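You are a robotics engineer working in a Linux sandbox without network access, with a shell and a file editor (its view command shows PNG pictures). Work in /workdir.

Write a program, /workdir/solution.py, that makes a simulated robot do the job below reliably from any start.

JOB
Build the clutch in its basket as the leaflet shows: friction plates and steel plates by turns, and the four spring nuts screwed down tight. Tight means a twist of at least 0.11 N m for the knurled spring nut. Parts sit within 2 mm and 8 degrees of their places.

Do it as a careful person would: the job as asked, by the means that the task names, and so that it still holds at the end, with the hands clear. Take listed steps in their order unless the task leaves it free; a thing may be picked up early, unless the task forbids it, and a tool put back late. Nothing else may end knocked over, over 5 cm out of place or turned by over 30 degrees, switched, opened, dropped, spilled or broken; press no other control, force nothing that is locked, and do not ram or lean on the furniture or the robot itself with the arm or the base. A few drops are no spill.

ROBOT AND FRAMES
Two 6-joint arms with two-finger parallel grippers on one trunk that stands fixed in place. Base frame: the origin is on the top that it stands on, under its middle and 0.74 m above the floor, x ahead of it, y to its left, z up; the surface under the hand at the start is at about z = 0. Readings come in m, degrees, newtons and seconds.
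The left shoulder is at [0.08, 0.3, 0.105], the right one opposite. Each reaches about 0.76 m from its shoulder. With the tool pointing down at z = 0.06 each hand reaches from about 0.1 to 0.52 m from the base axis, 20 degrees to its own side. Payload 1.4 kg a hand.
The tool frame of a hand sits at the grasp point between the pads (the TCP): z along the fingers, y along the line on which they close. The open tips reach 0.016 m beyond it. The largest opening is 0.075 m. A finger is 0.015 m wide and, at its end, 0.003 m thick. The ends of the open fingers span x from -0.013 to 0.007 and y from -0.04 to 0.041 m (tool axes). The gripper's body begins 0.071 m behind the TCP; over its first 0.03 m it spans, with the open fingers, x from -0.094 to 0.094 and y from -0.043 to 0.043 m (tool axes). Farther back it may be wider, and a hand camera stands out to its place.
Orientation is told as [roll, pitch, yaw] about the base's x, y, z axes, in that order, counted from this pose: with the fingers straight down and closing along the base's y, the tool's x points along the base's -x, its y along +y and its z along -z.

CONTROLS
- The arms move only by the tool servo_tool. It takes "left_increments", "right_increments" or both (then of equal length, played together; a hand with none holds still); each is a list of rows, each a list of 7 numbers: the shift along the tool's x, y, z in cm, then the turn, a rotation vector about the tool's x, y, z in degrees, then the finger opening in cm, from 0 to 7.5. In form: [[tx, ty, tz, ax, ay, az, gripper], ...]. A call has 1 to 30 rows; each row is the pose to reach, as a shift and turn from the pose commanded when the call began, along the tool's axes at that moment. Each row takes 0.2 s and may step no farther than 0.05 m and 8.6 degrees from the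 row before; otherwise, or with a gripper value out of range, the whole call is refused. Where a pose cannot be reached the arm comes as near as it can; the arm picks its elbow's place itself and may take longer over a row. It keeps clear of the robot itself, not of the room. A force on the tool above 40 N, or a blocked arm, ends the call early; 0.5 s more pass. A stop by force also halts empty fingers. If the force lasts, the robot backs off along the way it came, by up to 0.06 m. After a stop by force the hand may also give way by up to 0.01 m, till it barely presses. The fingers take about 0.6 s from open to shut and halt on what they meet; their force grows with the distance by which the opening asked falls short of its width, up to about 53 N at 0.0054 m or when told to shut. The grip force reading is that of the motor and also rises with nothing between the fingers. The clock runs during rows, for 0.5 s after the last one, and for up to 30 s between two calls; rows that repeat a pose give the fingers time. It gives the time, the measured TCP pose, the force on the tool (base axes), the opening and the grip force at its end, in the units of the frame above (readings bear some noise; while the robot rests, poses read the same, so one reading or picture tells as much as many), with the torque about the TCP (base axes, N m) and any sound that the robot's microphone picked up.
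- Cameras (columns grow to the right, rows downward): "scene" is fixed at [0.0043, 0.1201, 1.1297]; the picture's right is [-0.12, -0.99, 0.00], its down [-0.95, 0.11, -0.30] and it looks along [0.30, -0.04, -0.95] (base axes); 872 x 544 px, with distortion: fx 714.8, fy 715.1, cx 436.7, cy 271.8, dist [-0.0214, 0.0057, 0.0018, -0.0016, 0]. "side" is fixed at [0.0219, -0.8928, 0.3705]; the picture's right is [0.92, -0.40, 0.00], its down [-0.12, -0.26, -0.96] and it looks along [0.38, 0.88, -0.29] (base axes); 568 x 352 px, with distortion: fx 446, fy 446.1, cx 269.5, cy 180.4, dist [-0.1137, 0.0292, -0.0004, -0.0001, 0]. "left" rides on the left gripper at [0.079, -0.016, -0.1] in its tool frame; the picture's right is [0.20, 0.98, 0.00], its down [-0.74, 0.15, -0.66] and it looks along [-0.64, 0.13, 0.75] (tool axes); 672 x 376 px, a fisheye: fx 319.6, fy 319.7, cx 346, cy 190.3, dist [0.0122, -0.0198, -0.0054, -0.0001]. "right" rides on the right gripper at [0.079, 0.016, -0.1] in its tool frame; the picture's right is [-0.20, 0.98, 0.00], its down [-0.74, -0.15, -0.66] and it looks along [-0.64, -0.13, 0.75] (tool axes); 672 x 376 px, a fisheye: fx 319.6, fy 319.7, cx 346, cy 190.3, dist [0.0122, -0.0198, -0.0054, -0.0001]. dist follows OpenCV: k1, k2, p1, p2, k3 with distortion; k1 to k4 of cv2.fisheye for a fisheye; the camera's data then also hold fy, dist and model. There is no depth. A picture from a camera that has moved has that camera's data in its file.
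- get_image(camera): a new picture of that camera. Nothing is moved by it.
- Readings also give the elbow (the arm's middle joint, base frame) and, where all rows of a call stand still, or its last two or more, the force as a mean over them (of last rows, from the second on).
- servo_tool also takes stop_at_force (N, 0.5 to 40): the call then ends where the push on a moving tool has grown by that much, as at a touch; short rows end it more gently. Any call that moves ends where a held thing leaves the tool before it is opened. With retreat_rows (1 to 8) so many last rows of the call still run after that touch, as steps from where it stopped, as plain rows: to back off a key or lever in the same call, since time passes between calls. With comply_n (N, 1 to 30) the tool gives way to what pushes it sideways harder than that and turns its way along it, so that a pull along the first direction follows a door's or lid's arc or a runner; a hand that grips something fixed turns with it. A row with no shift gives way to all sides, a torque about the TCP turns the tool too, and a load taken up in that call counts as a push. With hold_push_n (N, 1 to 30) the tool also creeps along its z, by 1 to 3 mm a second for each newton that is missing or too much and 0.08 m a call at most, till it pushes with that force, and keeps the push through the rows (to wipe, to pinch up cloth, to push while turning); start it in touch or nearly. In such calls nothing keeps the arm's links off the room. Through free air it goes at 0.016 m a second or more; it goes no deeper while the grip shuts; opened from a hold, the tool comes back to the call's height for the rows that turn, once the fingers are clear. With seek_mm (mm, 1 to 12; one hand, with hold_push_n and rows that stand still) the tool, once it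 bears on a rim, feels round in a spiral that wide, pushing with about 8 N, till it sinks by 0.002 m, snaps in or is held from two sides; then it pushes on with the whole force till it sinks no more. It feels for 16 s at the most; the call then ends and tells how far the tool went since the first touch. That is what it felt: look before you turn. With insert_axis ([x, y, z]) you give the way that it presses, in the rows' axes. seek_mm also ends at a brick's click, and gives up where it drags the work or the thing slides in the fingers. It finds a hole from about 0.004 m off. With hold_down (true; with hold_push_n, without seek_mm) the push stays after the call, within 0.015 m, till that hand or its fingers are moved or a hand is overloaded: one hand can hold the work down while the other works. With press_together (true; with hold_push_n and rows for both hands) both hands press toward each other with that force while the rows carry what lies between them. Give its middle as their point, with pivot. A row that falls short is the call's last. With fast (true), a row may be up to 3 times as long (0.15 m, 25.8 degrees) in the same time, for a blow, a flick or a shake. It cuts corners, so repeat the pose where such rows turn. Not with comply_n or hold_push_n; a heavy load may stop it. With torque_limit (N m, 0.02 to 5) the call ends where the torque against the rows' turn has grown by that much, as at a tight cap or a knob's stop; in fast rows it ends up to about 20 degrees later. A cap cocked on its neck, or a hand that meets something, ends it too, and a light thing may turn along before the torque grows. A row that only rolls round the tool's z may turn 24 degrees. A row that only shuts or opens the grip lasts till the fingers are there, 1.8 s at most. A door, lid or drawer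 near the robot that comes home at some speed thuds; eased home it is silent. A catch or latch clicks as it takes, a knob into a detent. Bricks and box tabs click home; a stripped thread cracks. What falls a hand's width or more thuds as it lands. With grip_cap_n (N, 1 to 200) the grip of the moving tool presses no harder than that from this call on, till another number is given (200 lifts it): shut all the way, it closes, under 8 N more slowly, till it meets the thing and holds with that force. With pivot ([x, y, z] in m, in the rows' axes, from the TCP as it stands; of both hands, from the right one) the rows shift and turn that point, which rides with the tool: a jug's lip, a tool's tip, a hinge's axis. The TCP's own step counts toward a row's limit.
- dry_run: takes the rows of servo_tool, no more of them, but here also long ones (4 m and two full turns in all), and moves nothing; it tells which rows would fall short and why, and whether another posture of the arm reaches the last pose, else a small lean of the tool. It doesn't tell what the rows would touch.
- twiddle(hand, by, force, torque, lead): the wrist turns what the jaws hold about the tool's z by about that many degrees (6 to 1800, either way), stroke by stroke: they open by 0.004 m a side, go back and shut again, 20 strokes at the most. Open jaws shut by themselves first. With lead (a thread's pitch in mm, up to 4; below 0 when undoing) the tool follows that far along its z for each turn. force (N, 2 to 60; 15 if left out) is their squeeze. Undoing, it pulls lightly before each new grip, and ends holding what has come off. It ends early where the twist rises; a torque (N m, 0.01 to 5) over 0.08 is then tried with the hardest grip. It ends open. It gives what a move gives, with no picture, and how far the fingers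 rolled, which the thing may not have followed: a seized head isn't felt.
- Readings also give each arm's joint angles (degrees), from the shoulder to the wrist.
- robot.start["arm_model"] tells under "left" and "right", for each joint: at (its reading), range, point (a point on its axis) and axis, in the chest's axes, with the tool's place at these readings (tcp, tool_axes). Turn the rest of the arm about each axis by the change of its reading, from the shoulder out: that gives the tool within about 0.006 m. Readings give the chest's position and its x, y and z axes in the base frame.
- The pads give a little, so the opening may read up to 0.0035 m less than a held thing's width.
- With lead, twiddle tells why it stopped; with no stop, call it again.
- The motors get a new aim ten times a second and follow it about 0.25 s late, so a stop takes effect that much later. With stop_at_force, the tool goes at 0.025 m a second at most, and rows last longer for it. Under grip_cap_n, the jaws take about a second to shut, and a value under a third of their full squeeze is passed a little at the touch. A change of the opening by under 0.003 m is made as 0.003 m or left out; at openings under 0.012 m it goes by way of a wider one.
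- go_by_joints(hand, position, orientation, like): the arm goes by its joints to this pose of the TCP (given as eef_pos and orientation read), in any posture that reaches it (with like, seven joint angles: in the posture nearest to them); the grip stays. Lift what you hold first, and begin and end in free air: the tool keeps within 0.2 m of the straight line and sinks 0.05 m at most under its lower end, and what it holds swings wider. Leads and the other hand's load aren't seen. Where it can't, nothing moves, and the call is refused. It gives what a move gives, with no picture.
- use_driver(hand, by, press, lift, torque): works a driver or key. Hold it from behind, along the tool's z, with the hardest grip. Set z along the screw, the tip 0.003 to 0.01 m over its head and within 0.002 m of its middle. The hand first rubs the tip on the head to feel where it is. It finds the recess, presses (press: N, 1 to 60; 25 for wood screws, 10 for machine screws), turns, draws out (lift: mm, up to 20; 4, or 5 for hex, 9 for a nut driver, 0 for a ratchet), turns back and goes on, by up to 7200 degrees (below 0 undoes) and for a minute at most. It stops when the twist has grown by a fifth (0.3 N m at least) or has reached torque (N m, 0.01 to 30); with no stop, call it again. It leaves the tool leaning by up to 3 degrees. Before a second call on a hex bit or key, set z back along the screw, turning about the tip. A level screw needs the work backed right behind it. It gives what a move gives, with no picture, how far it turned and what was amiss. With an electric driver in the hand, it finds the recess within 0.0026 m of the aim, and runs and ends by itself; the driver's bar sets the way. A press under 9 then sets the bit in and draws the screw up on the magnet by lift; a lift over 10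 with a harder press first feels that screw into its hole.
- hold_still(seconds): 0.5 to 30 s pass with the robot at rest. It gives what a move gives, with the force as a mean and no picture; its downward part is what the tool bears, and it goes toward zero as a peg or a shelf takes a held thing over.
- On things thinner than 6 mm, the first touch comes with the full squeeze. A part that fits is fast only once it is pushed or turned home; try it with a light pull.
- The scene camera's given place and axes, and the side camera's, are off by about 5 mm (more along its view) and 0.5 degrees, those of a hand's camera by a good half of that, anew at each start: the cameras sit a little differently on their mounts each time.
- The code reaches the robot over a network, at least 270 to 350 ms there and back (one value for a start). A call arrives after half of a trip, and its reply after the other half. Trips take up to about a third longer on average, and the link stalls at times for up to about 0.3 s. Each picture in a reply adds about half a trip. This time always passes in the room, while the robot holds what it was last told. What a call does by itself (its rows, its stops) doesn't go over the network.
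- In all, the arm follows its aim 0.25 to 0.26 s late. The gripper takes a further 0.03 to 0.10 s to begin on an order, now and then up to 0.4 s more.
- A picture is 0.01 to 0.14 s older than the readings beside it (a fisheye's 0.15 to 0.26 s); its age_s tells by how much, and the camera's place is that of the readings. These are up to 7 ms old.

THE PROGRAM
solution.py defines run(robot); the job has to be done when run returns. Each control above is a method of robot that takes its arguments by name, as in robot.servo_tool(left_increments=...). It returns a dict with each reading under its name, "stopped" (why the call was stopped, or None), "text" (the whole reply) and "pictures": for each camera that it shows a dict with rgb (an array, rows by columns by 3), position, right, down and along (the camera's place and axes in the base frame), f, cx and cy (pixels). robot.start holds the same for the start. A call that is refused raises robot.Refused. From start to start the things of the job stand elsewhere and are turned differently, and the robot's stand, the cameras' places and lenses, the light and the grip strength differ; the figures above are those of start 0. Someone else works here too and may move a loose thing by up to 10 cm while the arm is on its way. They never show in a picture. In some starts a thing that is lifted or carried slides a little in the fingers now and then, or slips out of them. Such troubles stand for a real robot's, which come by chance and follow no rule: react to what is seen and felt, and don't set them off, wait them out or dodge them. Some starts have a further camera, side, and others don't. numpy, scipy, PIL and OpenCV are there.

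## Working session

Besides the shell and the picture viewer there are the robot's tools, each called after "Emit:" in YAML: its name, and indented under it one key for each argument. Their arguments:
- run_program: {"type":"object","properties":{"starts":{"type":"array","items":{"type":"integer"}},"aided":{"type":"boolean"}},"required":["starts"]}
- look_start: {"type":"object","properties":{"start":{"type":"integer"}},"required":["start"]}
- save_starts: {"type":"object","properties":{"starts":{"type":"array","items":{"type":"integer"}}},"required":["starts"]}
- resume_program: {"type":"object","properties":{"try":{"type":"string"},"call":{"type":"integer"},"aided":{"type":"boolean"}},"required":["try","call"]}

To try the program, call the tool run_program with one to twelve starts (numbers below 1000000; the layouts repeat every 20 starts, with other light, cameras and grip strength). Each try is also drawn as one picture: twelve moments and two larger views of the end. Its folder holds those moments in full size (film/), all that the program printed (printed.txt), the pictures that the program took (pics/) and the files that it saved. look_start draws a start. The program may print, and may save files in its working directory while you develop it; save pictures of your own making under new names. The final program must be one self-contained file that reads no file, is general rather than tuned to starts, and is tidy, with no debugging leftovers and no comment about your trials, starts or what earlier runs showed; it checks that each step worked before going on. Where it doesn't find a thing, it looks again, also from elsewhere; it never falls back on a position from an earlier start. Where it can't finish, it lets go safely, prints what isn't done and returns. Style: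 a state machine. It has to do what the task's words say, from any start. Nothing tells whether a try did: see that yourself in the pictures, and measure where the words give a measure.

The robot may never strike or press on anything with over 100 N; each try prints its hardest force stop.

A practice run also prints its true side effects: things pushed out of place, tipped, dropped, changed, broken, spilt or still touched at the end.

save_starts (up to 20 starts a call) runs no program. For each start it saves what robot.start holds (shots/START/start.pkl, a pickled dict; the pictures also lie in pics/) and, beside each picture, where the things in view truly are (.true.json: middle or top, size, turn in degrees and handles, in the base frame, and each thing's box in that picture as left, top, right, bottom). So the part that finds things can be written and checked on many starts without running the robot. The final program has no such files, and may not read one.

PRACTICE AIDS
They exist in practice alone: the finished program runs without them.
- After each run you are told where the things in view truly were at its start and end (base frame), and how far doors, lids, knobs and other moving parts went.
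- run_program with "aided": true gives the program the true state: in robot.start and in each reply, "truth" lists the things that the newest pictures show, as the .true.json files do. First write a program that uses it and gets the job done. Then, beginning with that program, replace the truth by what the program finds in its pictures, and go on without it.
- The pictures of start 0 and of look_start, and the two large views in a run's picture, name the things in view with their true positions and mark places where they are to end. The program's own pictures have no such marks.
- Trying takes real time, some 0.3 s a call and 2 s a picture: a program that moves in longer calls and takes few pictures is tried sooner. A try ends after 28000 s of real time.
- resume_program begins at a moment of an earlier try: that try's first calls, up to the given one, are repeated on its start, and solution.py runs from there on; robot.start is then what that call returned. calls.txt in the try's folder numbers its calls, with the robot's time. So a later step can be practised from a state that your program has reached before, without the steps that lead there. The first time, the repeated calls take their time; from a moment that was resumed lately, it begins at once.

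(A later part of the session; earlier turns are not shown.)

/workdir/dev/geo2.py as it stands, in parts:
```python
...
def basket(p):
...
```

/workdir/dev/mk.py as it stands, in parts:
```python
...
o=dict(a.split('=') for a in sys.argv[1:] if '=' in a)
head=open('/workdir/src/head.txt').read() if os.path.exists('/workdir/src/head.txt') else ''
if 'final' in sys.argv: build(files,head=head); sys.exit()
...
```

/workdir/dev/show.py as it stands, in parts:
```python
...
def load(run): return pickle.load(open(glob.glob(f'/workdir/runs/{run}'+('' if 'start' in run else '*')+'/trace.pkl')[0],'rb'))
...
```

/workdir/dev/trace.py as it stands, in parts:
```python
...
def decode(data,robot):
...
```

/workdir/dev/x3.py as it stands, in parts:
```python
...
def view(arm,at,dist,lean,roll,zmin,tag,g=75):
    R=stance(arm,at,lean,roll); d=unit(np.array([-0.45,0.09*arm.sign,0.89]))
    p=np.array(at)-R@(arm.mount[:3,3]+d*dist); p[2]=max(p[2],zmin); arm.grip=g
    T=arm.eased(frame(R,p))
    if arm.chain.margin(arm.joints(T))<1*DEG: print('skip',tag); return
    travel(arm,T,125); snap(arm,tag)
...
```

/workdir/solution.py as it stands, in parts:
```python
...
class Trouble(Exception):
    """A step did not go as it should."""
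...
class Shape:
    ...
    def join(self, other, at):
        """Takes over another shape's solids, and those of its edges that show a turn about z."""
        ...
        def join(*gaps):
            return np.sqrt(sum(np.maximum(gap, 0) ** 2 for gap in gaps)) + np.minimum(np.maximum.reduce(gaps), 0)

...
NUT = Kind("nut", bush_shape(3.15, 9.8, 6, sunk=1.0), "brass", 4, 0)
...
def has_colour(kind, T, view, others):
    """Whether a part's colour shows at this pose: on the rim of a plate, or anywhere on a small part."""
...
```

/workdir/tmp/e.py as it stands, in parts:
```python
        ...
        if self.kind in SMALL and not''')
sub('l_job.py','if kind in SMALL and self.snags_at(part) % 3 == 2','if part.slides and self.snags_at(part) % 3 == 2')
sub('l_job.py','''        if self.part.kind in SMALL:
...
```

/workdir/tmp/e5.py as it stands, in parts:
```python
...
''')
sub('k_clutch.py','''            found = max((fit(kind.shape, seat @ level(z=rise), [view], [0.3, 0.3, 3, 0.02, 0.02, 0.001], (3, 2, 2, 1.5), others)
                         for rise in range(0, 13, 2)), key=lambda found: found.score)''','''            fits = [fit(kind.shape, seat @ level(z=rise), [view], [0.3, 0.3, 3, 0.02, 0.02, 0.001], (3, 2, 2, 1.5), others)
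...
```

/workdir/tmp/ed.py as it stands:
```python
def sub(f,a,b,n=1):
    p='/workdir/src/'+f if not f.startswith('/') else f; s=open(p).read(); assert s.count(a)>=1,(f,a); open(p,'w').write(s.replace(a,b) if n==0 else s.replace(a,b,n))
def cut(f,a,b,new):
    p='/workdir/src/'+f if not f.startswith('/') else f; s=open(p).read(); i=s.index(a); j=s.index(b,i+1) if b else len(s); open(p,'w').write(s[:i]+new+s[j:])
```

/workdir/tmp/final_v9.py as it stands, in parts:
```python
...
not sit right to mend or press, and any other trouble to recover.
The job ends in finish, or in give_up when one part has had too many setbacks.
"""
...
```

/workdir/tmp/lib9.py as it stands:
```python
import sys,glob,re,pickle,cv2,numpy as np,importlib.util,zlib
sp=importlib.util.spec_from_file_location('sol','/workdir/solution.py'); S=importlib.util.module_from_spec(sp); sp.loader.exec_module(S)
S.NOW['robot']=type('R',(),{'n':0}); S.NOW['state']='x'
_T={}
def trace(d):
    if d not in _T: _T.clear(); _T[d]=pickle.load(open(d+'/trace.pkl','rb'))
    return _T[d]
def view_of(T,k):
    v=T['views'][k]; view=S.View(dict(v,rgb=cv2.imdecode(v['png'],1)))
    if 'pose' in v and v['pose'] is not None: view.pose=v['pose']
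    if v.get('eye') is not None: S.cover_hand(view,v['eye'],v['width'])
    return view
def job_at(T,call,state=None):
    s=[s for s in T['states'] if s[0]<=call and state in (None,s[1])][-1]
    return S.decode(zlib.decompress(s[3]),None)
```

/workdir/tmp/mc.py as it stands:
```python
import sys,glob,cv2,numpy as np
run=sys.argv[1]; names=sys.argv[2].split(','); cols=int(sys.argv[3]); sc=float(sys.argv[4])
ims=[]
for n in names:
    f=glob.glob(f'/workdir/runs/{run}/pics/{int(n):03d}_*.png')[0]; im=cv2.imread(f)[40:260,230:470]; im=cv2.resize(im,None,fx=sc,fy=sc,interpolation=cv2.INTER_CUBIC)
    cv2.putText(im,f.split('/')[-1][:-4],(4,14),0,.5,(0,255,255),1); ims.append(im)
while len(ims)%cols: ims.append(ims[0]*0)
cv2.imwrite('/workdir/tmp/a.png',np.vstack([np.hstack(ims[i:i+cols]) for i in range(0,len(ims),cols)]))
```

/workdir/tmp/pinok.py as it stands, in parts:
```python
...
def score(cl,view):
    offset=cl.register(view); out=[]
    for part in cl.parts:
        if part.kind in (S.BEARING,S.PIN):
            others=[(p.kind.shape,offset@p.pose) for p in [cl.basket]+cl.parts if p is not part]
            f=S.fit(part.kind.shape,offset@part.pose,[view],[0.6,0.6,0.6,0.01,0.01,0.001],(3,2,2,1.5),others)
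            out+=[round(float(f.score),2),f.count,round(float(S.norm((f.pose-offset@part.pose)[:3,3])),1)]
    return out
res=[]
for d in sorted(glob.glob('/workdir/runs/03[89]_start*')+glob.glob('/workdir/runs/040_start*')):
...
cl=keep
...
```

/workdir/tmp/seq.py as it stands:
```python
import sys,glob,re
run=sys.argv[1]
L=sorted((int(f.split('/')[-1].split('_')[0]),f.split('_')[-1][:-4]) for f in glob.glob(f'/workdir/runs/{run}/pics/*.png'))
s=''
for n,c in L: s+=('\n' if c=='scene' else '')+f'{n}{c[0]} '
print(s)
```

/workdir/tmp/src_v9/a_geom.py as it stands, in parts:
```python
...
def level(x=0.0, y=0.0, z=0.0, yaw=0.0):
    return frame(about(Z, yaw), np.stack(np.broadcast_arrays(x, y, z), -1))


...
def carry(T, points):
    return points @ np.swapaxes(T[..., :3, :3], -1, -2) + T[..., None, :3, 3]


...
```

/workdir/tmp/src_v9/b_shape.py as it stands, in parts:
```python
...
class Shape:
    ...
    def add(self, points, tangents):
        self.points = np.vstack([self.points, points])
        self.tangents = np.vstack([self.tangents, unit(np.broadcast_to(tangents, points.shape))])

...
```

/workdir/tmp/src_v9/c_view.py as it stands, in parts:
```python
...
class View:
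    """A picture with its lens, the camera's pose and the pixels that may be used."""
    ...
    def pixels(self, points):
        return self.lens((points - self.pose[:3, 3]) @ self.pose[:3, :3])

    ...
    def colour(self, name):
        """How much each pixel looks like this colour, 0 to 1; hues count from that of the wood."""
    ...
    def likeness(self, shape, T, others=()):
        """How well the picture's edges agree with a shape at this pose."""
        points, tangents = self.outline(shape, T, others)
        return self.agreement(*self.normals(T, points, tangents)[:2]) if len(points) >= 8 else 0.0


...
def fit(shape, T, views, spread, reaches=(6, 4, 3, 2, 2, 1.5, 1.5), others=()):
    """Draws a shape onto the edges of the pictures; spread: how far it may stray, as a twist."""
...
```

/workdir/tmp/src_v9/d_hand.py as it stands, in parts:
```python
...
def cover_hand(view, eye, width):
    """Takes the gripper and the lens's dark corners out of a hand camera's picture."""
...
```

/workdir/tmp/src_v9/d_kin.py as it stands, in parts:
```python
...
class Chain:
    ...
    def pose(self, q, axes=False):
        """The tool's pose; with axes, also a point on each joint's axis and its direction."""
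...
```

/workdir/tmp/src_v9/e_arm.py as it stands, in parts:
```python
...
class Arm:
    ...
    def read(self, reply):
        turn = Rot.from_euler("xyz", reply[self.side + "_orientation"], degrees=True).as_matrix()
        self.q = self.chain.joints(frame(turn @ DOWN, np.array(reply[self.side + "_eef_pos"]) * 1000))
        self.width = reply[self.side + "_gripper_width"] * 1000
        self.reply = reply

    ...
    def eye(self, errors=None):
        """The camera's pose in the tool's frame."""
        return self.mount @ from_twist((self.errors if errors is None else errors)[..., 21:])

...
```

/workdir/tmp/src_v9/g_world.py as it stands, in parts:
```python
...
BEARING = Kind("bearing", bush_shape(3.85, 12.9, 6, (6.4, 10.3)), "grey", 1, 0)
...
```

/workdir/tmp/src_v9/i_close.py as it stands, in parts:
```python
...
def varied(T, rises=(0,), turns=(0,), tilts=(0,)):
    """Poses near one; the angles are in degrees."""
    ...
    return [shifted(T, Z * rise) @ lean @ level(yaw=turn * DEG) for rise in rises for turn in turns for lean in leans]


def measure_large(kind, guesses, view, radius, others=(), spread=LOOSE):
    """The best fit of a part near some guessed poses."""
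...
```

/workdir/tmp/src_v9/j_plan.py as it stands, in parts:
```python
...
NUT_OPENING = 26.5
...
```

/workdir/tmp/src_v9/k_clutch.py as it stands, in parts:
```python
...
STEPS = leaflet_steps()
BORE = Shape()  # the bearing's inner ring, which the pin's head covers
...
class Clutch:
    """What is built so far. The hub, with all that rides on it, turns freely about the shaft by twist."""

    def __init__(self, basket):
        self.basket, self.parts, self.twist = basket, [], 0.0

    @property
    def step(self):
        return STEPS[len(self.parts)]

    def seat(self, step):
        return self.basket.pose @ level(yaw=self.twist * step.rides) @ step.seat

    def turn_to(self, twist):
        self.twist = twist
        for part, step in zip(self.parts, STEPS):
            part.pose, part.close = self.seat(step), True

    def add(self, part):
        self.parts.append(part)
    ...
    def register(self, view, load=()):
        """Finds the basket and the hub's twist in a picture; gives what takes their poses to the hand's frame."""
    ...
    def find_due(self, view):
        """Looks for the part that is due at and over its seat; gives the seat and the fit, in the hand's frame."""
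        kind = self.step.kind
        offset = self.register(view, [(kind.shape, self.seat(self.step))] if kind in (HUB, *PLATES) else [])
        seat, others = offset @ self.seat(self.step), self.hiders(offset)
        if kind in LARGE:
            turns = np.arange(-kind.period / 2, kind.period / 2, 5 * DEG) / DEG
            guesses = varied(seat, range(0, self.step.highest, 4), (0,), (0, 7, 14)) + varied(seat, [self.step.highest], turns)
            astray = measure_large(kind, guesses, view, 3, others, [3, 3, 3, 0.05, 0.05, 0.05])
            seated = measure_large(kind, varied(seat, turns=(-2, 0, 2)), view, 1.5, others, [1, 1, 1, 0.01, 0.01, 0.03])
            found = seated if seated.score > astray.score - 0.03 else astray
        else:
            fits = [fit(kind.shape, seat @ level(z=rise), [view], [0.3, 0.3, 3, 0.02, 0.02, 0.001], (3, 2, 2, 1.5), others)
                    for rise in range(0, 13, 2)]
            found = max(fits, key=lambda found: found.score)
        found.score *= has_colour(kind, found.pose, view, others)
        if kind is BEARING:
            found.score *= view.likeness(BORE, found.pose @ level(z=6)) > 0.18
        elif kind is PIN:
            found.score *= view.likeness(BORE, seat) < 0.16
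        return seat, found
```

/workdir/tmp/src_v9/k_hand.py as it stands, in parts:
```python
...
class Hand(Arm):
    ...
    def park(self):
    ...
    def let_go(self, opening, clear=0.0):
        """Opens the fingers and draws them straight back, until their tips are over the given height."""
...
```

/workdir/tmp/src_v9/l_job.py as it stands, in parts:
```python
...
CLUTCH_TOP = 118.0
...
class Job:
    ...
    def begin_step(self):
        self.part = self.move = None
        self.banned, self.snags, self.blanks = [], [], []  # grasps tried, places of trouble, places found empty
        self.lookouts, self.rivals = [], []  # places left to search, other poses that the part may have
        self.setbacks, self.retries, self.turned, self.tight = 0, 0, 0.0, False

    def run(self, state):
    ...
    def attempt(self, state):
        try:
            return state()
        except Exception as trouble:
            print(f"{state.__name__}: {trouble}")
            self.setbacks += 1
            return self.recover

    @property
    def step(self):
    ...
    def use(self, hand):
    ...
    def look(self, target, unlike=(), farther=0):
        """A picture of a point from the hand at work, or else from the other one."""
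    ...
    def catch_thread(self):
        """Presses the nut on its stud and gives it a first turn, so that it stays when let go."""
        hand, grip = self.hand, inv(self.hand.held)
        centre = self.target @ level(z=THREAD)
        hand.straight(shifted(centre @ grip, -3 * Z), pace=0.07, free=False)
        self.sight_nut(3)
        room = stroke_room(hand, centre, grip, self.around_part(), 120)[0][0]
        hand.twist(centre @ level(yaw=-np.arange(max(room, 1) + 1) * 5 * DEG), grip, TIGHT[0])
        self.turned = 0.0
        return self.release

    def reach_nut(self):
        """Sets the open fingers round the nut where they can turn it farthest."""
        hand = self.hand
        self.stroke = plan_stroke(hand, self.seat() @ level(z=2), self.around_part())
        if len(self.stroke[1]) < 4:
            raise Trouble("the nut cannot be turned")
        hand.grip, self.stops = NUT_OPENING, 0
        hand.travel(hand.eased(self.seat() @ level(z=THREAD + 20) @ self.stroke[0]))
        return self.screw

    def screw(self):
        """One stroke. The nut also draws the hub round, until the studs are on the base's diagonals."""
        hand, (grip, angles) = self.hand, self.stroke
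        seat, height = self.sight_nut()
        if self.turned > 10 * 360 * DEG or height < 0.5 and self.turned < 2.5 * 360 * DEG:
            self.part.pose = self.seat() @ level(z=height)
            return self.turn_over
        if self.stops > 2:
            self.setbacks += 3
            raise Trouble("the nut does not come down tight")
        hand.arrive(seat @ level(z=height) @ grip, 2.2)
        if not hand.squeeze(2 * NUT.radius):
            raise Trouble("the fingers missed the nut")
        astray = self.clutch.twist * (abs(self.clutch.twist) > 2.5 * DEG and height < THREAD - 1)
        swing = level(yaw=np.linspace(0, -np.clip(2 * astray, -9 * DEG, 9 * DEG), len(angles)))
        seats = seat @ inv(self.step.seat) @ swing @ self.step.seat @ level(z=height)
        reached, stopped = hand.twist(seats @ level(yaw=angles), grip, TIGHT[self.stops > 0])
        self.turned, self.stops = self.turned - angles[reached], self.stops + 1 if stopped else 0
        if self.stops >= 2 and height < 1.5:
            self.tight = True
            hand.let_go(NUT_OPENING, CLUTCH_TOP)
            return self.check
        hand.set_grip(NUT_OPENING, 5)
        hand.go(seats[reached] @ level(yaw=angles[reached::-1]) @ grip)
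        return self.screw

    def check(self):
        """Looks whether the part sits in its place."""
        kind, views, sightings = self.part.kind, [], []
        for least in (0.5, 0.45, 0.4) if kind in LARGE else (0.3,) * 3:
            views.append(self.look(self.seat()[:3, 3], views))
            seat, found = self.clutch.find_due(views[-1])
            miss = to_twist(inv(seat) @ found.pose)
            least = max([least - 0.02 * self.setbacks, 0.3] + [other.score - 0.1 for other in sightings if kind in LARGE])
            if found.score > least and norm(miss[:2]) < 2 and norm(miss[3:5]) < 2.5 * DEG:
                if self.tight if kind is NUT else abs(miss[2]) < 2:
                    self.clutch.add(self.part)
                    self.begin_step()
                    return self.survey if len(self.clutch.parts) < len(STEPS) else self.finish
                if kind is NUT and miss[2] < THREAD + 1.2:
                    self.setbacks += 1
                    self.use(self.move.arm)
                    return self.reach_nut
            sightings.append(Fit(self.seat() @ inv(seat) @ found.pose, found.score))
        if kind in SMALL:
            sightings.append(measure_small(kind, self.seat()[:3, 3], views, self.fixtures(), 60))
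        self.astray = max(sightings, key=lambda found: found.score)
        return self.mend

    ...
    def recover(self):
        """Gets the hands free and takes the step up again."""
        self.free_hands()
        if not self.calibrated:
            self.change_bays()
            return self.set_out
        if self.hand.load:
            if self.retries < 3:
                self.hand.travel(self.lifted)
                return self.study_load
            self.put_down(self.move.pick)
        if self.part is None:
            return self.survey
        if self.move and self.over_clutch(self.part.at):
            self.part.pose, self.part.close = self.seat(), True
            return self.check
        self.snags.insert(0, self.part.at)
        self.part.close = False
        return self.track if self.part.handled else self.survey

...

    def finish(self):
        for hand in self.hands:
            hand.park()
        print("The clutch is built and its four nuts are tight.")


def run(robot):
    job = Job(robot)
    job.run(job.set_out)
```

```bash
cd /workdir; cat > tmp/p.py <<'EOF'
from ed import *
sub('l_job.py','''        self.turned = 0.0
        return self.release
''','''        self.turned, self.stops = 0.0, 0
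        return self.release
''')
sub('l_job.py','''        hand.grip, self.stops = NUT_OPENING, 0
''','''        hand.grip = NUT_OPENING
''')
sub('l_job.py','''        if self.stops >= 2 and height < 1.5:
            self.tight = True
            hand.let_go(NUT_OPENING, CLUTCH_TOP)
            return self.check
''','''        if stopped:  # a stop shifts the arm's aim, so the fingers leave upward rather than swing back past the pin
            self.tight = self.stops >= 2 and height < 1.5
            hand.let_go(NUT_OPENING, CLUTCH_TOP)
            return self.check if self.tight else self.reach_nut
''')
sub('l_job.py','''                    self.setbacks += 1
                    self.use(self.move.arm)
''','''                    self.setbacks, self.stops = self.setbacks + 1, 0
                    self.use(self.move.arm)
''')
sub('l_job.py','''        self.setbacks, self.retries, self.turned, self.tight = 0, 0, 0.0, False
''','''        self.setbacks, self.retries = 0, 0
        self.turned, self.stops, self.tight = 0.0, 0, False  # how far a nut has gone, and its torque stops in a row
''')
sub('l_job.py','''                    return self.survey if len(self.clutch.parts) < len(STEPS) else self.finish
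''','''                    return self.finish if self.clutch.complete else self.survey
''')
sub('l_job.py','''        if self.part is None:
            return self.survey
''','''        if self.part is None:
            return self.finish if self.clutch.complete else self.survey
''')
cut('l_job.py','''    def finish(self):''','''

def run(robot):''','''    def finish(self):
        """Looks whether the bearing and the pin, which lie loose, have stayed in their places; takes the hands away."""
        views, sound = [], False
        while len(views) < 3 and not sound:
            views.append(self.look(self.clutch.basket.at + 95 * Z, views))
            sound = self.clutch.lifter_sits(views[-1])
        for hand in self.hands:
            hand.park()
        print("The clutch is built and its four nuts are tight." if sound else "Not done: the bearing and the pin are out of place")
''')
sub('k_clutch.py','''    def seat(self, step):
''','''    @property
    def complete(self):
        return len(self.parts) == len(STEPS)

    def seat(self, step):
''')
s=open('/workdir/src/k_clutch.py').read().rstrip('\n')+'''

    def lifter_sits(self, view):
        """Whether a picture shows the bearing in its place, with the pin's head over its bore."""
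        offset, bearing = self.register(view), next(part for part in self.parts if part.kind is BEARING)
        others = [(part.kind.shape, offset @ part.pose) for part in self.parts if part is not bearing]
        found = fit(BEARING.shape, offset @ bearing.pose, [view], [0.6, 0.6, 0.6, 0.01, 0.01, 0.001], (3, 2, 2, 1.5), others)
        return found.score > 0.42 and view.likeness(BORE, found.pose @ level(z=6)) < 0.16
'''
open('/workdir/src/k_clutch.py','w').write(s)
EOF
cd tmp; python3 p.py; cd ..; python3 dev/mk.py > /dev/null; cd tmp; cat > p2.py <<'EOF'
s=open('pinok.py').read()
s=s.replace("    return out\n","    b=[p for p in cl.parts if p.kind is S.BEARING][0]\n    return bool(cl.lifter_sits(view)),round(float(view.likeness(S.BORE,offset@b.pose@S.level(z=6))),2)\n")
exec(s)
EOF
python3 p2.py | cut -c1-60 | awk '{printf "%s | ", $0} END {print ""}'; cd ..; python3 tmp/seq.py 049_start321 | tail -16
```

```text
038_start203 17 210 (True, 0.07) | 038_start203 18 234 (True, 0.03) | 038_start203 19 260 (True, 0.01) | 038_start203 20 285 (True, 0.06) | 038_start206 17 178 (True, 0.02) | 038_start206 18 204 (True, -0.08) | 038_start206 19 230 (True, -0.03) | 038_start206 20 241 (True, 0.06) | 038_start206 20 280 (True, 0.12) | 038_start207 17 175 (True, 0.0) | 038_start207 18 199 (True, 0.01) | 038_start207 19 225 (True, 0.12) | 038_start207 20 250 (True, 0.05) | 038_start209 17 178 (True, 0.14) | 038_start209 18 202 (True, 0.02) | 038_start209 19 228 (True, 0.07) | 038_start209 20 254 (True, 0.07) | 038_start210 17 174 (True, 0.1) | 038_start210 18 199 (True, 0.01) | 038_start210 19 225 (True, -0.05) | 038_start210 20 249 (True, -0.02) | 038_start211 17 180 (True, 0.01) | 038_start211 18 205 (True, 0.03) | 038_start211 19 231 (True, 0.08) | 038_start211 20 260 (True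, 0.11) | 038_start213 17 171 (True, 0.14) | 038_start213 18 195 (True, -0.01) | 038_start213 19 237 (True, 0.03) | 038_start213 19 240 (True, 0.04) | 038_start213 20 264 (True, 0.08) | 038_start214 17 169 (True, 0.08) | 038_start214 18 195 (True, 0.03) | 038_start214 19 220 (True, 0.07) | 038_start214 20 244 (True, 0.05) | 038_start215 17 169 (True, 0.01) | 038_start215 18 195 (True, -0.04) | 038_start215 19 219 (True, 0.02) | 038_start215 20 245 (True, 0.09) | 038_start216 17 161 (True, 0.14) | 038_start216 18 185 (True, 0.03) | 038_start216 19 210 (True, 0.01) | 038_start216 20 234 (True, 0.1) | 038_start217 17 177 (True, 0.03) | 038_start217 18 203 (True, -0.05) | 038_start217 19 235 (True, -0.02) | 038_start217 20 260 (True, 0.08) | 038_start231 17 170 (True, 0.11) | 038_start231 18 196 (True, 0.08) | 038_start231 19 220 (True, 0.02) | 038_start231 20 248 (False, 0.15) | 039_start161 17 188 (True, 0.07) | 039_start161 18 213 (True, 0.03) | 039_start163 17 228 (True, 0.01) | 039_start163 18 253 (True, 0.04) | 039_start168 17 183 (True, 0.12) | 039_start168 18 209 (True, -0.01) | 039_start174 17 185 (True, -0.02) | 039_start174 18 209 (True, 0.01) | 039_start178 17 186 (True, 0.08) | 039_start178 18 211 (True, -0.04) | NEG 1133 0.53 (False, 0.13) | NEG 1310 0.52 (False, 0.08) | NEG 1494 0.41 (False, 0.02) | NEG 1698 0.33 (False, 0.11) | 
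408s 412r 420r 430r 436r 441r 448r 454r 
458s 462l 470l 481l 488l 492l 500l 
504s 508r 516r 526r 531r 536r 543r 548r 552r 561l 573l 577l 581l 586l 600l 604l 608l 613l 623l 627l 631l 
635s 640l 648l 661l 667l 673l 681l 
685s 689r 697r 705r 711r 723r 
727s 732r 736r 745r 753r 757r 763r 771r 780r 
784s 788r 792r 800r 810r 815r 821r 827r 835r 840r 
844s 849l 853l 861l 869l 874l 878l 888l 
893s 898l 902l 914r 924r 929r 933r 941r 955r 
959s 964l 968l 976l 984l 988l 994l 1001l 1012l 1022l 1032l 1047l 1051l 1061l 1068l 1079l 1088l 1098l 1113l 1117l 1127l 1136l 1144l 1151l 1158l 
1190s 1195l 1199l 1212l 1220l 1236l 1240l 1253r 1261r 1267r 1271r 1274r 1284r 
1288s 1293l 1298l 1307l 1313l 1329l 1333l 1345r 1357r 1373r 1377r 1390l 1396l 1401l 1405l 1412l 1419l 1430l 
1435s 1439r 1443r 1451r 1457r 1461r 1463r 1470r 1477r 1479r 1487r 1495r 1503r 1512r 1520r 1530r 1538r 1546r 1554r 1562r 1571r 1579r 1587r 1595r 1603r 1614r 
1619s 1623r 1627r 1635r 1641r 1646r 1650r 1653r 1660r 1662r 1670r 1678r 1686r 1694r 1703r 1711r 1719r 1727r 1735r 1743r 1753r 1762r 1770r 1778r 1786r 1797r 
1802s 1806r 1810r 1818r 1824r 1828r 1830r 1835r 1837r 1846r 1858r 1866r 1874r 1882r 1891r 1899r 1907r 1915r 1923r 1931r 1939r 1949r 1957r 1966r 1974r 1985r 
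1990s 1994r 1998r 2007r 2013r 2017r 2019r 2024r 2026r 2034r 2040r 2045r 2048r 2060r 2068r 2076r 2084r 2093r 2101r 2109r 2115r 2119r 2125r 2129r 2139r 2147r 2155r 2163r 2171r 2181r 2190r 2198r 2202r 2210r 2221r 
```

```bash
cd /workdir; sed -i 's/found.pose @ level(z=6)) < 0.16/found.pose @ level(z=6)) < 0.18/' src/k_clutch.py; rm -f tmp/a.png; python3 tmp/mc.py 049_start321 984,988,994,1001,1012,1022,1032,1047,1051,1079,1113,1158,1195,1212,1220,1236,1253,1267,2026,2034,2040,2045,2048,2060,2109,2115,2119,2125,2129,2139 6 1.1
```

```text
(no output)
```

View /workdir/tmp/a.png

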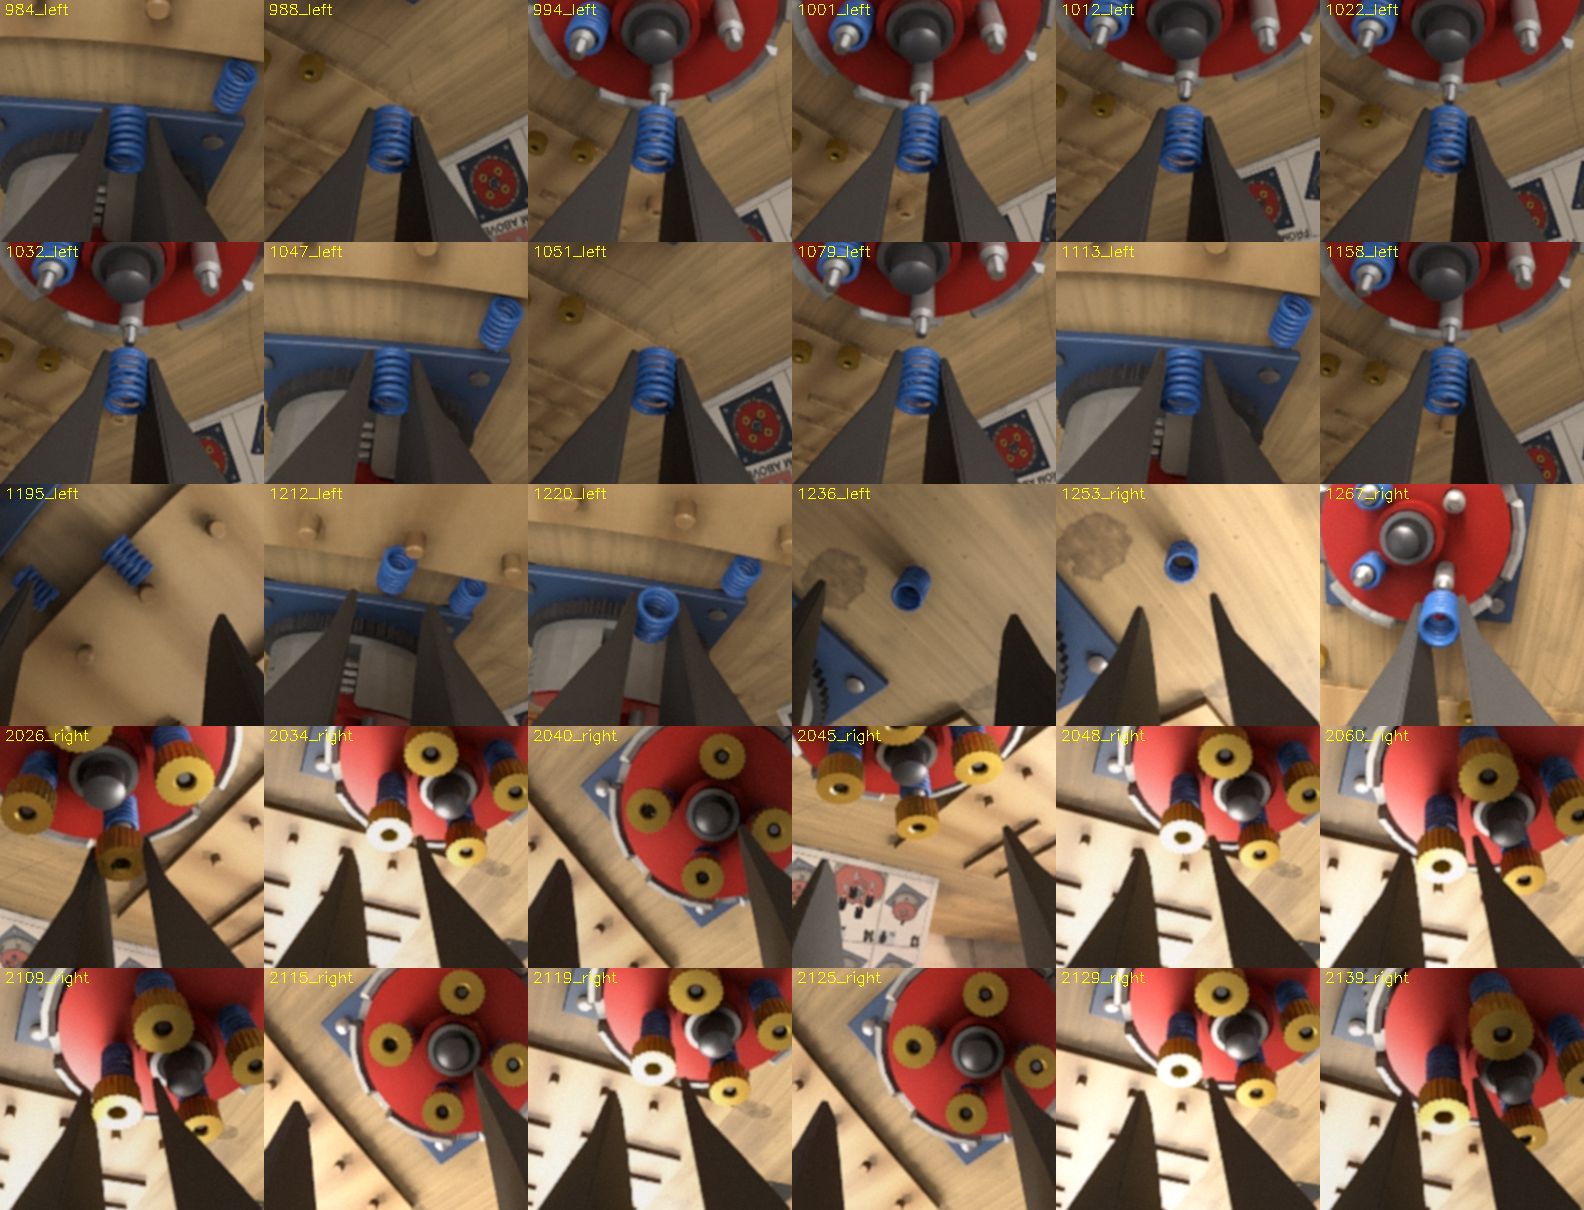

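```bash
cd /workdir; grep -n "def colour" -A32 src/c_view.py; cat > tmp/gl.py <<'EOF'
from lib9 import *
import json
T=trace('/workdir/runs/038_start203'); s=[s for s in T['states'] if s[1]=='check'][-1]; cl=S.decode(zlib.decompress(s[3]),None).clutch
def tint(kind,T,view):
    inside = np.zeros_like(view.free)
    cv2.fillConvexPoly(inside, cv2.convexHull(view.pixels(S.carry(T, kind.hull)).round().astype(np.int32)), 1)
    return (view.colour(kind.colour) * inside).sum() / ((inside * view.free).sum() + 1)
for n in (2034,2048,2060,2068,2109,2119,2129,2139,2147):
    j=json.load(open(f'/workdir/runs/049_start321/pics/{n}_right.json')); view=S.View(dict(j,rgb=cv2.imread(f'/workdir/runs/049_start321/pics/{n}_right.png')[...,::-1].copy()))
    h=S.decode(zlib.decompress(s[3]),None).hands[1]; S.cover_hand(view,h.eye(),26.5)
    f=max((S.measure_large(S.BASKET,S.varied(S.level(305,-37,0,(-91+t)*S.DEG),(-8,0,8),(-5,0,5)),view,30,[]) for t in (0,90,180,270)),key=lambda f:f.score)
    out=[]
    for post in S.POSTS:
        seat=f.pose@S.level(*post,101)
        g=S.measure_large(S.NUT,S.varied(seat,(0,3,6)),view,6,[],[2,2,3,.02,.02,.001])
        out.append((view.pixels(g.pose[None,:3,3])[0].round().tolist(),round(float(g.score),2),round(float(tint(S.NUT,g.pose,view)),2)))
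    print(n,round(f.score,2),sorted(out)[0],sorted(out)[1])
EOF
cd tmp; python3 gl.py
```

```text
66:    def colour(self, name):
67-        """How much each pixel looks like this colour, 0 to 1; hues count from that of the wood."""
68-        def ramp(value, low, high):
69-            return np.clip((value - low) / (high - low), 0, 1)
70-
71-        if self.colours is None:
72-            smooth = cv2.GaussianBlur(self.rgb.astype(np.float32), (0, 0), 0.7)
73-            logs, light = np.log(smooth + 6), smooth[..., 1]
74-            hue = logs[..., :2] - logs[..., 1:]
75-            wood = (self.free > 0) & (norm(hue - WOOD) < 0.2)
76-            hue -= np.median(hue[wood], 0) if wood.sum() > 5000 else np.float32(WOOD)
77-            wood = (norm(hue) < 0.11).astype(np.float32)[..., None]
78-            hue -= cv2.blur(hue * wood, (61, 61)) / (cv2.blur(wood, (61, 61))[..., None] + 0.05)
79-            red, yellow = hue[..., 0], hue[..., 1]
80-            brass = ramp(yellow - red / 2, 0.12, 0.34) * ramp(red, 0.35, 0.25)
81-            glare = ramp(light, 228, 246) * ramp(light / cv2.medianBlur(light.astype(np.uint8), 91).clip(1), 1.05, 1.15)
82-            patches = cv2.connectedComponents(cv2.dilate((glare > 0.1).astype(np.uint8), np.ones((3, 3))))[1]
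83-            glare *= np.isin(patches, patches[cv2.dilate(brass, np.ones((3, 3))) > 0.5])  # brass may shine white
84-            joined = cv2.morphologyEx(np.maximum(brass, glare), cv2.MORPH_CLOSE, np.ones((3, 3)))
85-            brass = np.maximum(brass, joined * (patches > 0))
86-            self.colours = {"grey": ramp(-red - yellow, 0.1, 0.3), "blue": ramp(-red - yellow, 0.6, 0.9),
87-                            "cold": ramp(-red - yellow, 0, 1), "brass": brass,
88-                            "brown": ramp(red - yellow / 3, 0.05, 0.15) * ramp(red, 0.6, 0.4),
89-                            "red": ramp(red, 0.4, 0.7) * ramp(yellow, 0.25, 0.1), "wood": ramp(norm(hue), 0.22, 0.12)}
90-        return self.colours[name] * self.free
91-
92-    def shows(self, points, others):
93-        """Which of these points are in the picture and not hidden by other shapes."""
94-        keep = self.usable(self.pixels(points))
95-        for other, place in others:
96-            local = carry(inv(place), np.vstack([self.pose[:3, 3], points[keep]]))
97-            keep[keep] = ~other.hides(local[1:], local[0])
98-        return keep
2034 0.36 ([344.0, 131.0], 0.57, 0.11) ([381.0, 59.0], 0.77, 0.72)
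2048 0.36 ([345.0, 134.0], 0.53, 0.45) ([383.0, 61.0], 0.71, 0.72)
2060 0.26 ([340.0, 158.0], 0.55, 0.5) ([381.0, 79.0], 0.69, 0.72)
2068 0.27 ([339.0, 159.0], 0.55, 0.46) ([381.0, 81.0], 0.68, 0.72)
2109 0.28 ([336.0, 162.0], 0.59, 0.25) ([377.0, 87.0], 0.65, 0.71)
2119 0.3 ([344.0, 124.0], 0.62, 0.07) ([382.0, 56.0], 0.7, 0.75)
2129 0.35 ([342.0, 126.0], 0.59, 0.53) ([379.0, 58.0], 0.7, 0.73)
2139 0.26 ([342.0, 165.0], 0.55, 0.36) ([393.0, 92.0], 0.64, 0.72)
2147 0.27 ([340.0, 162.0], 0.6, 0.31) ([383.0, 88.0], 0.69, 0.72)
```

```bash
cd /workdir/tmp; cat > gl2.py <<'EOF'
from lib9 import *
S.has_colour=lambda *a:True
neg=[];pos=[]
for d in sorted(glob.glob('/workdir/runs/038_start*')):
    T=trace(d); st=[s for s in T['states'] if s[1]=='check' and 17<=s[2]<=19]
    for s in st:
        job=S.decode(zlib.decompress(s[3]),None); cl=job.clutch
        ks=[k for k,v in enumerate(T['views']) if v['state']=='check' and s[0]<v['call']<s[0]+12]
        if not ks: continue
        for k in (ks[0]-1,):
            pos.append(round(float(cl.find_due(view_of(T,k))[1].score),2))
        cl.add(job.part)
        for k in (ks[0],ks[0]-1):
            try: f=cl.find_due(view_of(T,k))[1]; neg.append((round(float(f.score),2),f.count))
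            except S.Trouble: pass
print(sorted(pos)); print(sorted(neg))
EOF
python3 gl2.py
```

```text
[0.38, 0.38, 0.48, 0.48, 0.49, 0.49, 0.49, 0.49, 0.5, 0.5, 0.52, 0.52, 0.52, 0.53, 0.53, 0.55, 0.56, 0.56, 0.57, 0.58, 0.58, 0.59, 0.59, 0.6, 0.6, 0.61, 0.62, 0.63, 0.63, 0.64, 0.67, 0.67, 0.68, 0.68, 0.7, 0.73, 0.75]
[(0.14, 83), (0.17, 71), (0.18, 80), (0.18, 84), (0.18, 84), (0.19, 84), (0.19, 88), (0.2, 68), (0.2, 77), (0.2, 84), (0.2, 84), (0.2, 84), (0.2, 85), (0.2, 88), (0.21, 25), (0.21, 36), (0.21, 61), (0.21, 66), (0.21, 77), (0.21, 83), (0.21, 83), (0.21, 84), (0.21, 88), (0.21, 89), (0.22, 10), (0.22, 41), (0.22, 65), (0.22, 73), (0.22, 76), (0.22, 77), (0.22, 83), (0.22, 84), (0.22, 86), (0.23, 10), (0.23, 63), (0.23, 67), (0.23, 82), (0.23, 82), (0.23, 83), (0.23, 84), (0.23, 84), (0.23, 84), (0.23, 84), (0.23, 84), (0.24, 75), (0.24, 78), (0.24, 79), (0.24, 81), (0.24, 82), (0.24, 83), (0.25, 40), (0.25, 78), (0.25, 80), (0.25, 83), (0.25, 83), (0.25, 84), (0.25, 84), (0.25, 86), (0.26, 83), (0.26, 84), (0.26, 84), (0.26, 89), (0.27, 74), (0.27, 77), (0.27, 90), (0.28, 84), (0.28, 86), (0.3, 73), (0.3, 78), (0.31, 63), (0.32, 82), (0.34, 49), (0.34, 80), (0.41, 17)]
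```

```bash
cd /workdir; cat > tmp/p.py <<'EOF'
from ed import *
sub('k_clutch.py','''        found.score *= has_colour(kind, found.pose, view, others)
''','''        if kind is not NUT or found.score < 0.48:  # glare may take a nut's colour, so a clear outline will do
            found.score *= has_colour(kind, found.pose, view, others)
''')
sub('l_job.py','''                    self.setbacks, self.stops = self.setbacks + 1, 0
''','''                    self.setbacks += 1
''')
sub('l_job.py','''            self.setbacks += 3
            raise Trouble("the nut does not come down tight")
''','''            self.setbacks, self.stops = self.setbacks + 3, 0
            raise Trouble("the nut does not come down tight")
''')
sub('head.txt','''The job ends in finish, or in give_up''','''The job ends in finish, with a last look, or in give_up''')
EOF
cd tmp; python3 p.py; cd ..; python3 dev/mk.py final; python3 tmp/lint.py; diff tmp/final_v9.py solution.py
```

```text
attrs never read set()
undefined set()
imports [(15, 'import re'), (17, 'import cv2'), (18, 'import numpy as np'), (19, 'from scipy.spatial.transform import Rotation as Rot')]
lines 2608 long [(2603, 132)]
['            print(f"{state.__name__}: {trouble}")', '            print(f"inspect: no {kind.name} at {part.at.round()}")', '        print("Not done:", ", ".join(step.kind.name for step in STEPS[done:]))', '        print("The clutch is built and its four nuts are tight." if sound else "Not done: the bearing and the pin are out of place")']
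12c12
< The job ends in finish, or in give_up when one part has had too many setbacks.
---
> The job ends in finish, with a last look, or in give_up when one part has had too many setbacks.
1629a1630,1633
>     @property
>     def complete(self):
>         return len(self.parts) == len(STEPS)
> 
1679c1683,1684
<         found.score *= has_colour(kind, found.pose, view, others)
---
>         if kind is not NUT or found.score < 0.48:  # glare may take a nut's colour, so a clear outline will do
>             found.score *= has_colour(kind, found.pose, view, others)
1685a1691,1697
>     def lifter_sits(self, view):
>         """Whether a picture shows the bearing in its place, with the pin's head over its bore."""
>         offset, bearing = self.register(view), next(part for part in self.parts if part.kind is BEARING)
>         others = [(part.kind.shape, offset @ part.pose) for part in self.parts if part is not bearing]
>         found = fit(BEARING.shape, offset @ bearing.pose, [view], [0.6, 0.6, 0.6, 0.01, 0.01, 0.001], (3, 2, 2, 1.5), others)
>         return found.score > 0.42 and view.likeness(BORE, found.pose @ level(z=6)) < 0.18
> 
1940c1952,1953
<         self.setbacks, self.retries, self.turned, self.tight = 0, 0, 0.0, False
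---
>         self.setbacks, self.retries = 0, 0
>         self.turned, self.stops, self.tight = 0.0, 0, False  # how far a nut has gone, and its torque stops in a row
2427c2440
<         self.turned = 0.0
---
>         self.turned, self.stops = 0.0, 0
2436c2449
<         hand.grip, self.stops = NUT_OPENING, 0
---
>         hand.grip = NUT_OPENING
2448c2461
<             self.setbacks += 3
---
>             self.setbacks, self.stops = self.setbacks + 3, 0
2458,2459c2471,2472
<         if self.stops >= 2 and height < 1.5:
<             self.tight = True
---
>         if stopped:  # a stop shifts the arm's aim, so the fingers leave upward rather than swing back past the pin
>             self.tight = self.stops >= 2 and height < 1.5
2461c2474
<             return self.check
---
>             return self.check if self.tight else self.reach_nut
2478c2491
<                     return self.survey if len(self.clutch.parts) < len(STEPS) else self.finish
---
>                     return self.finish if self.clutch.complete else self.survey
2564c2577
<             return self.survey
---
>             return self.finish if self.clutch.complete else self.survey
2582a2596,2600
>         """Looks whether the bearing and the pin, which lie loose, have stayed in their places; takes the hands away."""
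>         views, sound = [], False
>         while len(views) < 3 and not sound:
>             views.append(self.look(self.clutch.basket.at + 95 * Z, views))
>             sound = self.clutch.lifter_sits(views[-1])
2585c2603
<         print("The clutch is built and its four nuts are tight.")
---
>         print("The clutch is built and its four nuts are tight." if sound else "Not done: the bearing and the pin are out of place")
```

```bash
cd /workdir; cat > tmp/p.py <<'EOF'
from ed import *
sub('l_job.py','"Not done: the bearing and the pin are out of place"','"Not done: the bearing or the pin is out of place"')
sub('l_job.py','''", ".join(step.kind.name for step in STEPS[done:]))''','''", ".join(step.kind.name for step in STEPS[done:]) or "the last look")''')
EOF
cd tmp; python3 p.py; cd ..; python3 dev/mk.py final; python3 tmp/lint.py; python3 -c "import solution"; rm -rf __pycache__ tmp/src_v10; cp -r src tmp/src_v10; cp solution.py tmp/final_v10.py
```

```text
attrs never read set()
undefined set()
imports [(15, 'import re'), (17, 'import cv2'), (18, 'import numpy as np'), (19, 'from scipy.spatial.transform import Rotation as Rot')]
lines 2608 long []
['            print(f"{state.__name__}: {trouble}")', '            print(f"inspect: no {kind.name} at {part.at.round()}")', '        print("Not done:", ", ".join(step.kind.name for step in STEPS[done:]) or "the last look")', '        print("The clutch is built and its four nuts are tight." if sound else "Not done: the bearing or the pin is out of place")']
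```

Emit:
run_program:
  starts: [341,342]

```text
start 341: the program ran to its end; ended at 3758 s after 1601 calls; force stops 0; side effects: none; picture: runs/050_start341/film.png
truly, at the start (base frame, m): clutch basket middle [0.305, -0.037, 0.035], turned -91.0 degrees; hub spacer middle [0.101, 0.032, 0.004], turned 13.0 degrees; clutch hub middle [0.466, 0.004, 0.032], turned -92.0 degrees; friction plate middle [0.289, 0.35, 0.019], turned -92.0 degrees; steel plate middle [0.263, -0.316, 0.018], turned -92.0 degrees; friction plate middle [0.284, 0.206, 0.019], turned -92.0 degrees; steel plate middle [0.259, -0.459, 0.018], turned -92.0 degrees; friction plate middle [0.433, 0.344, 0.019], turned -92.0 degrees; steel plate middle [0.407, -0.32, 0.018], turned -92.0 degrees; friction plate middle [0.428, 0.2, 0.019], turned -92.0 degrees; red pressure plate middle [0.424, -0.442, 0.027], turned -101.0 degrees; lifter bearing middle [0.407, -0.222, 0.015], turned -92.0 degrees; lifter pin middle [0.207, -0.217, 0.022], turned -13.0 degrees; clutch spring middle [0.185, 0.04, 0.011], turned -53.0 degrees; clutch spring middle [0.283, 0.108, 0.02], turned -92.0 degrees; clutch spring middle [0.321, 0.064, 0.011], turned -12.0 degrees
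truly, at the end (base frame, m): clutch basket middle [0.305, -0.037, 0.035], turned -91.0 degrees; hub spacer middle [0.305, -0.037, 0.036], turned 51.0 degrees; clutch hub middle [0.305, -0.038, 0.072], turned -91.0 degrees; friction plate middle [0.305, -0.037, 0.051], turned -90.0 degrees; steel plate middle [0.304, -0.038, 0.053], turned 179.0 degrees; friction plate middle [0.305, -0.037, 0.046], turned 90.0 degrees; steel plate middle [0.304, -0.037, 0.048], turned -1.0 degrees; friction plate middle [0.305, -0.037, 0.056], turned -90.0 degrees; steel plate middle [0.304, -0.037, 0.059], turned 179.0 degrees; friction plate middle [0.305, -0.037, 0.061], turned -90.0 degrees; red pressure plate middle [0.304, -0.038, 0.075], turned -93.0 degrees; lifter bearing middle [0.304, -0.038, 0.087], turned 87.0 degrees; lifter pin middle [0.305, -0.037, 0.093], turned 19.0 degrees; clutch spring middle [0.285, -0.016, 0.082], turned 87.0 degrees; clutch spring middle [0.283, -0.057, 0.082], turned -92.0 degrees; clutch spring middle [0.324, -0.059, 0.082], turned -33.0 degrees
The clutch is built and its four nuts are tight.

start 342: the program ran to its end; ended at 3752 s after 1632 calls; force stops 0; side effects: none; picture: runs/050_start342/film.png
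truly, at the start (base frame, m): clutch basket middle [0.265, 0.072, 0.035], turned -3.0 degrees; hub spacer middle [0.596, 0.368, 0.004], turned 179.0 degrees; clutch hub middle [0.47, 0.06, 0.032], turned -90.0 degrees; friction plate middle [0.279, 0.438, 0.019], turned -90.0 degrees; steel plate middle [0.282, -0.196, 0.018], turned -96.0 degrees; friction plate middle [0.278, 0.294, 0.019], turned -90.0 degrees; steel plate middle [0.268, -0.339, 0.018], turned -96.0 degrees; friction plate middle [0.423, 0.437, 0.019], turned -90.0 degrees; steel plate middle [0.425, -0.21, 0.018], turned -96.0 degrees; friction plate middle [0.422, 0.293, 0.019], turned -90.0 degrees; red pressure plate middle [0.475, -0.386, 0.022], turned 102.0 degrees; lifter bearing middle [0.487, -0.031, 0.006], turned -159.0 degrees; lifter pin middle [0.473, 0.141, 0.013], turned -136.0 degrees; clutch spring middle [0.151, 0.147, 0.011], turned 110.0 degrees; clutch spring middle [0.281, 0.196, 0.02], turned -90.0 degrees; clutch spring middle [0.327, 0.195, 0.02], turned -90.0 degrees
truly, at the end (base frame, m): clutch basket middle [0.265, 0.072, 0.035], turned -3.0 degrees; hub spacer middle [0.265, 0.073, 0.036], turned 77.0 degrees; clutch hub middle [0.265, 0.072, 0.072], turned -89.0 degrees; friction plate middle [0.265, 0.072, 0.046], turned 178.0 degrees; steel plate middle [0.265, 0.072, 0.048], turned -88.0 degrees; friction plate middle [0.265, 0.072, 0.051], turned 178.0 degrees; steel plate middle [0.265, 0.072, 0.053], turned -178.0 degrees; friction plate middle [0.265, 0.072, 0.061], turned 178.0 degrees; steel plate middle [0.265, 0.072, 0.059], turned -178.0 degrees; friction plate middle [0.265, 0.072, 0.056], turned 178.0 degrees; red pressure plate middle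 [0.265, 0.073, 0.075], turned -90.0 degrees; lifter bearing middle [0.265, 0.073, 0.087], turned -45.0 degrees; lifter pin middle [0.265, 0.073, 0.093], turned -170.0 degrees; clutch spring middle [0.245, 0.092, 0.082], turned 50.0 degrees; clutch spring middle [0.244, 0.052, 0.082], turned 30.0 degrees; clutch spring middle [0.285, 0.052, 0.082], turned 155.0 degrees
inspect: no bearing at [477. -26.  14.]
The clutch is built and its four nuts are tight.
```

```bash
cd /workdir; rm -f tmp/a.png; python3 tmp/seq.py 050_start342 | tail -2; python3 tmp/seq.py 050_start341 | tail -1; L=$(python3 tmp/seq.py 050_start342 | tail -1 | tr ' ' '\n' | grep . | tail -6 | tr -d 'lrs' | paste -sd,); python3 tmp/mc.py 050_start342 $L 6 1.1
```

```text
1321s 1326r 1330r 1342l 1348l 1353l 1355l 1357l 1367l 1375l 1384l 1392l 1400l 1408l 1416l 1424l 1433l 1441l 1449l 1457l 1465l 1473l 1486l 1497l 
1502s 1507r 1511r 1519r 1525r 1530r 1536r 1538r 1547r 1557r 1565r 1576r 1584r 1592r 1600r 1608r 1616r 1624r 1633r 1645r 1653r 1661r 1679r 1693r 1698r 
1470s 1474r 1478r 1486r 1494r 1499r 1503r 1510r 1515r 1517r 1526r 1536r 1544r 1553r 1561r 1569r 1577r 1585r 1593r 1601r 1610r 1618r 1626r 1634r 1648r 1660r 1665r 
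```

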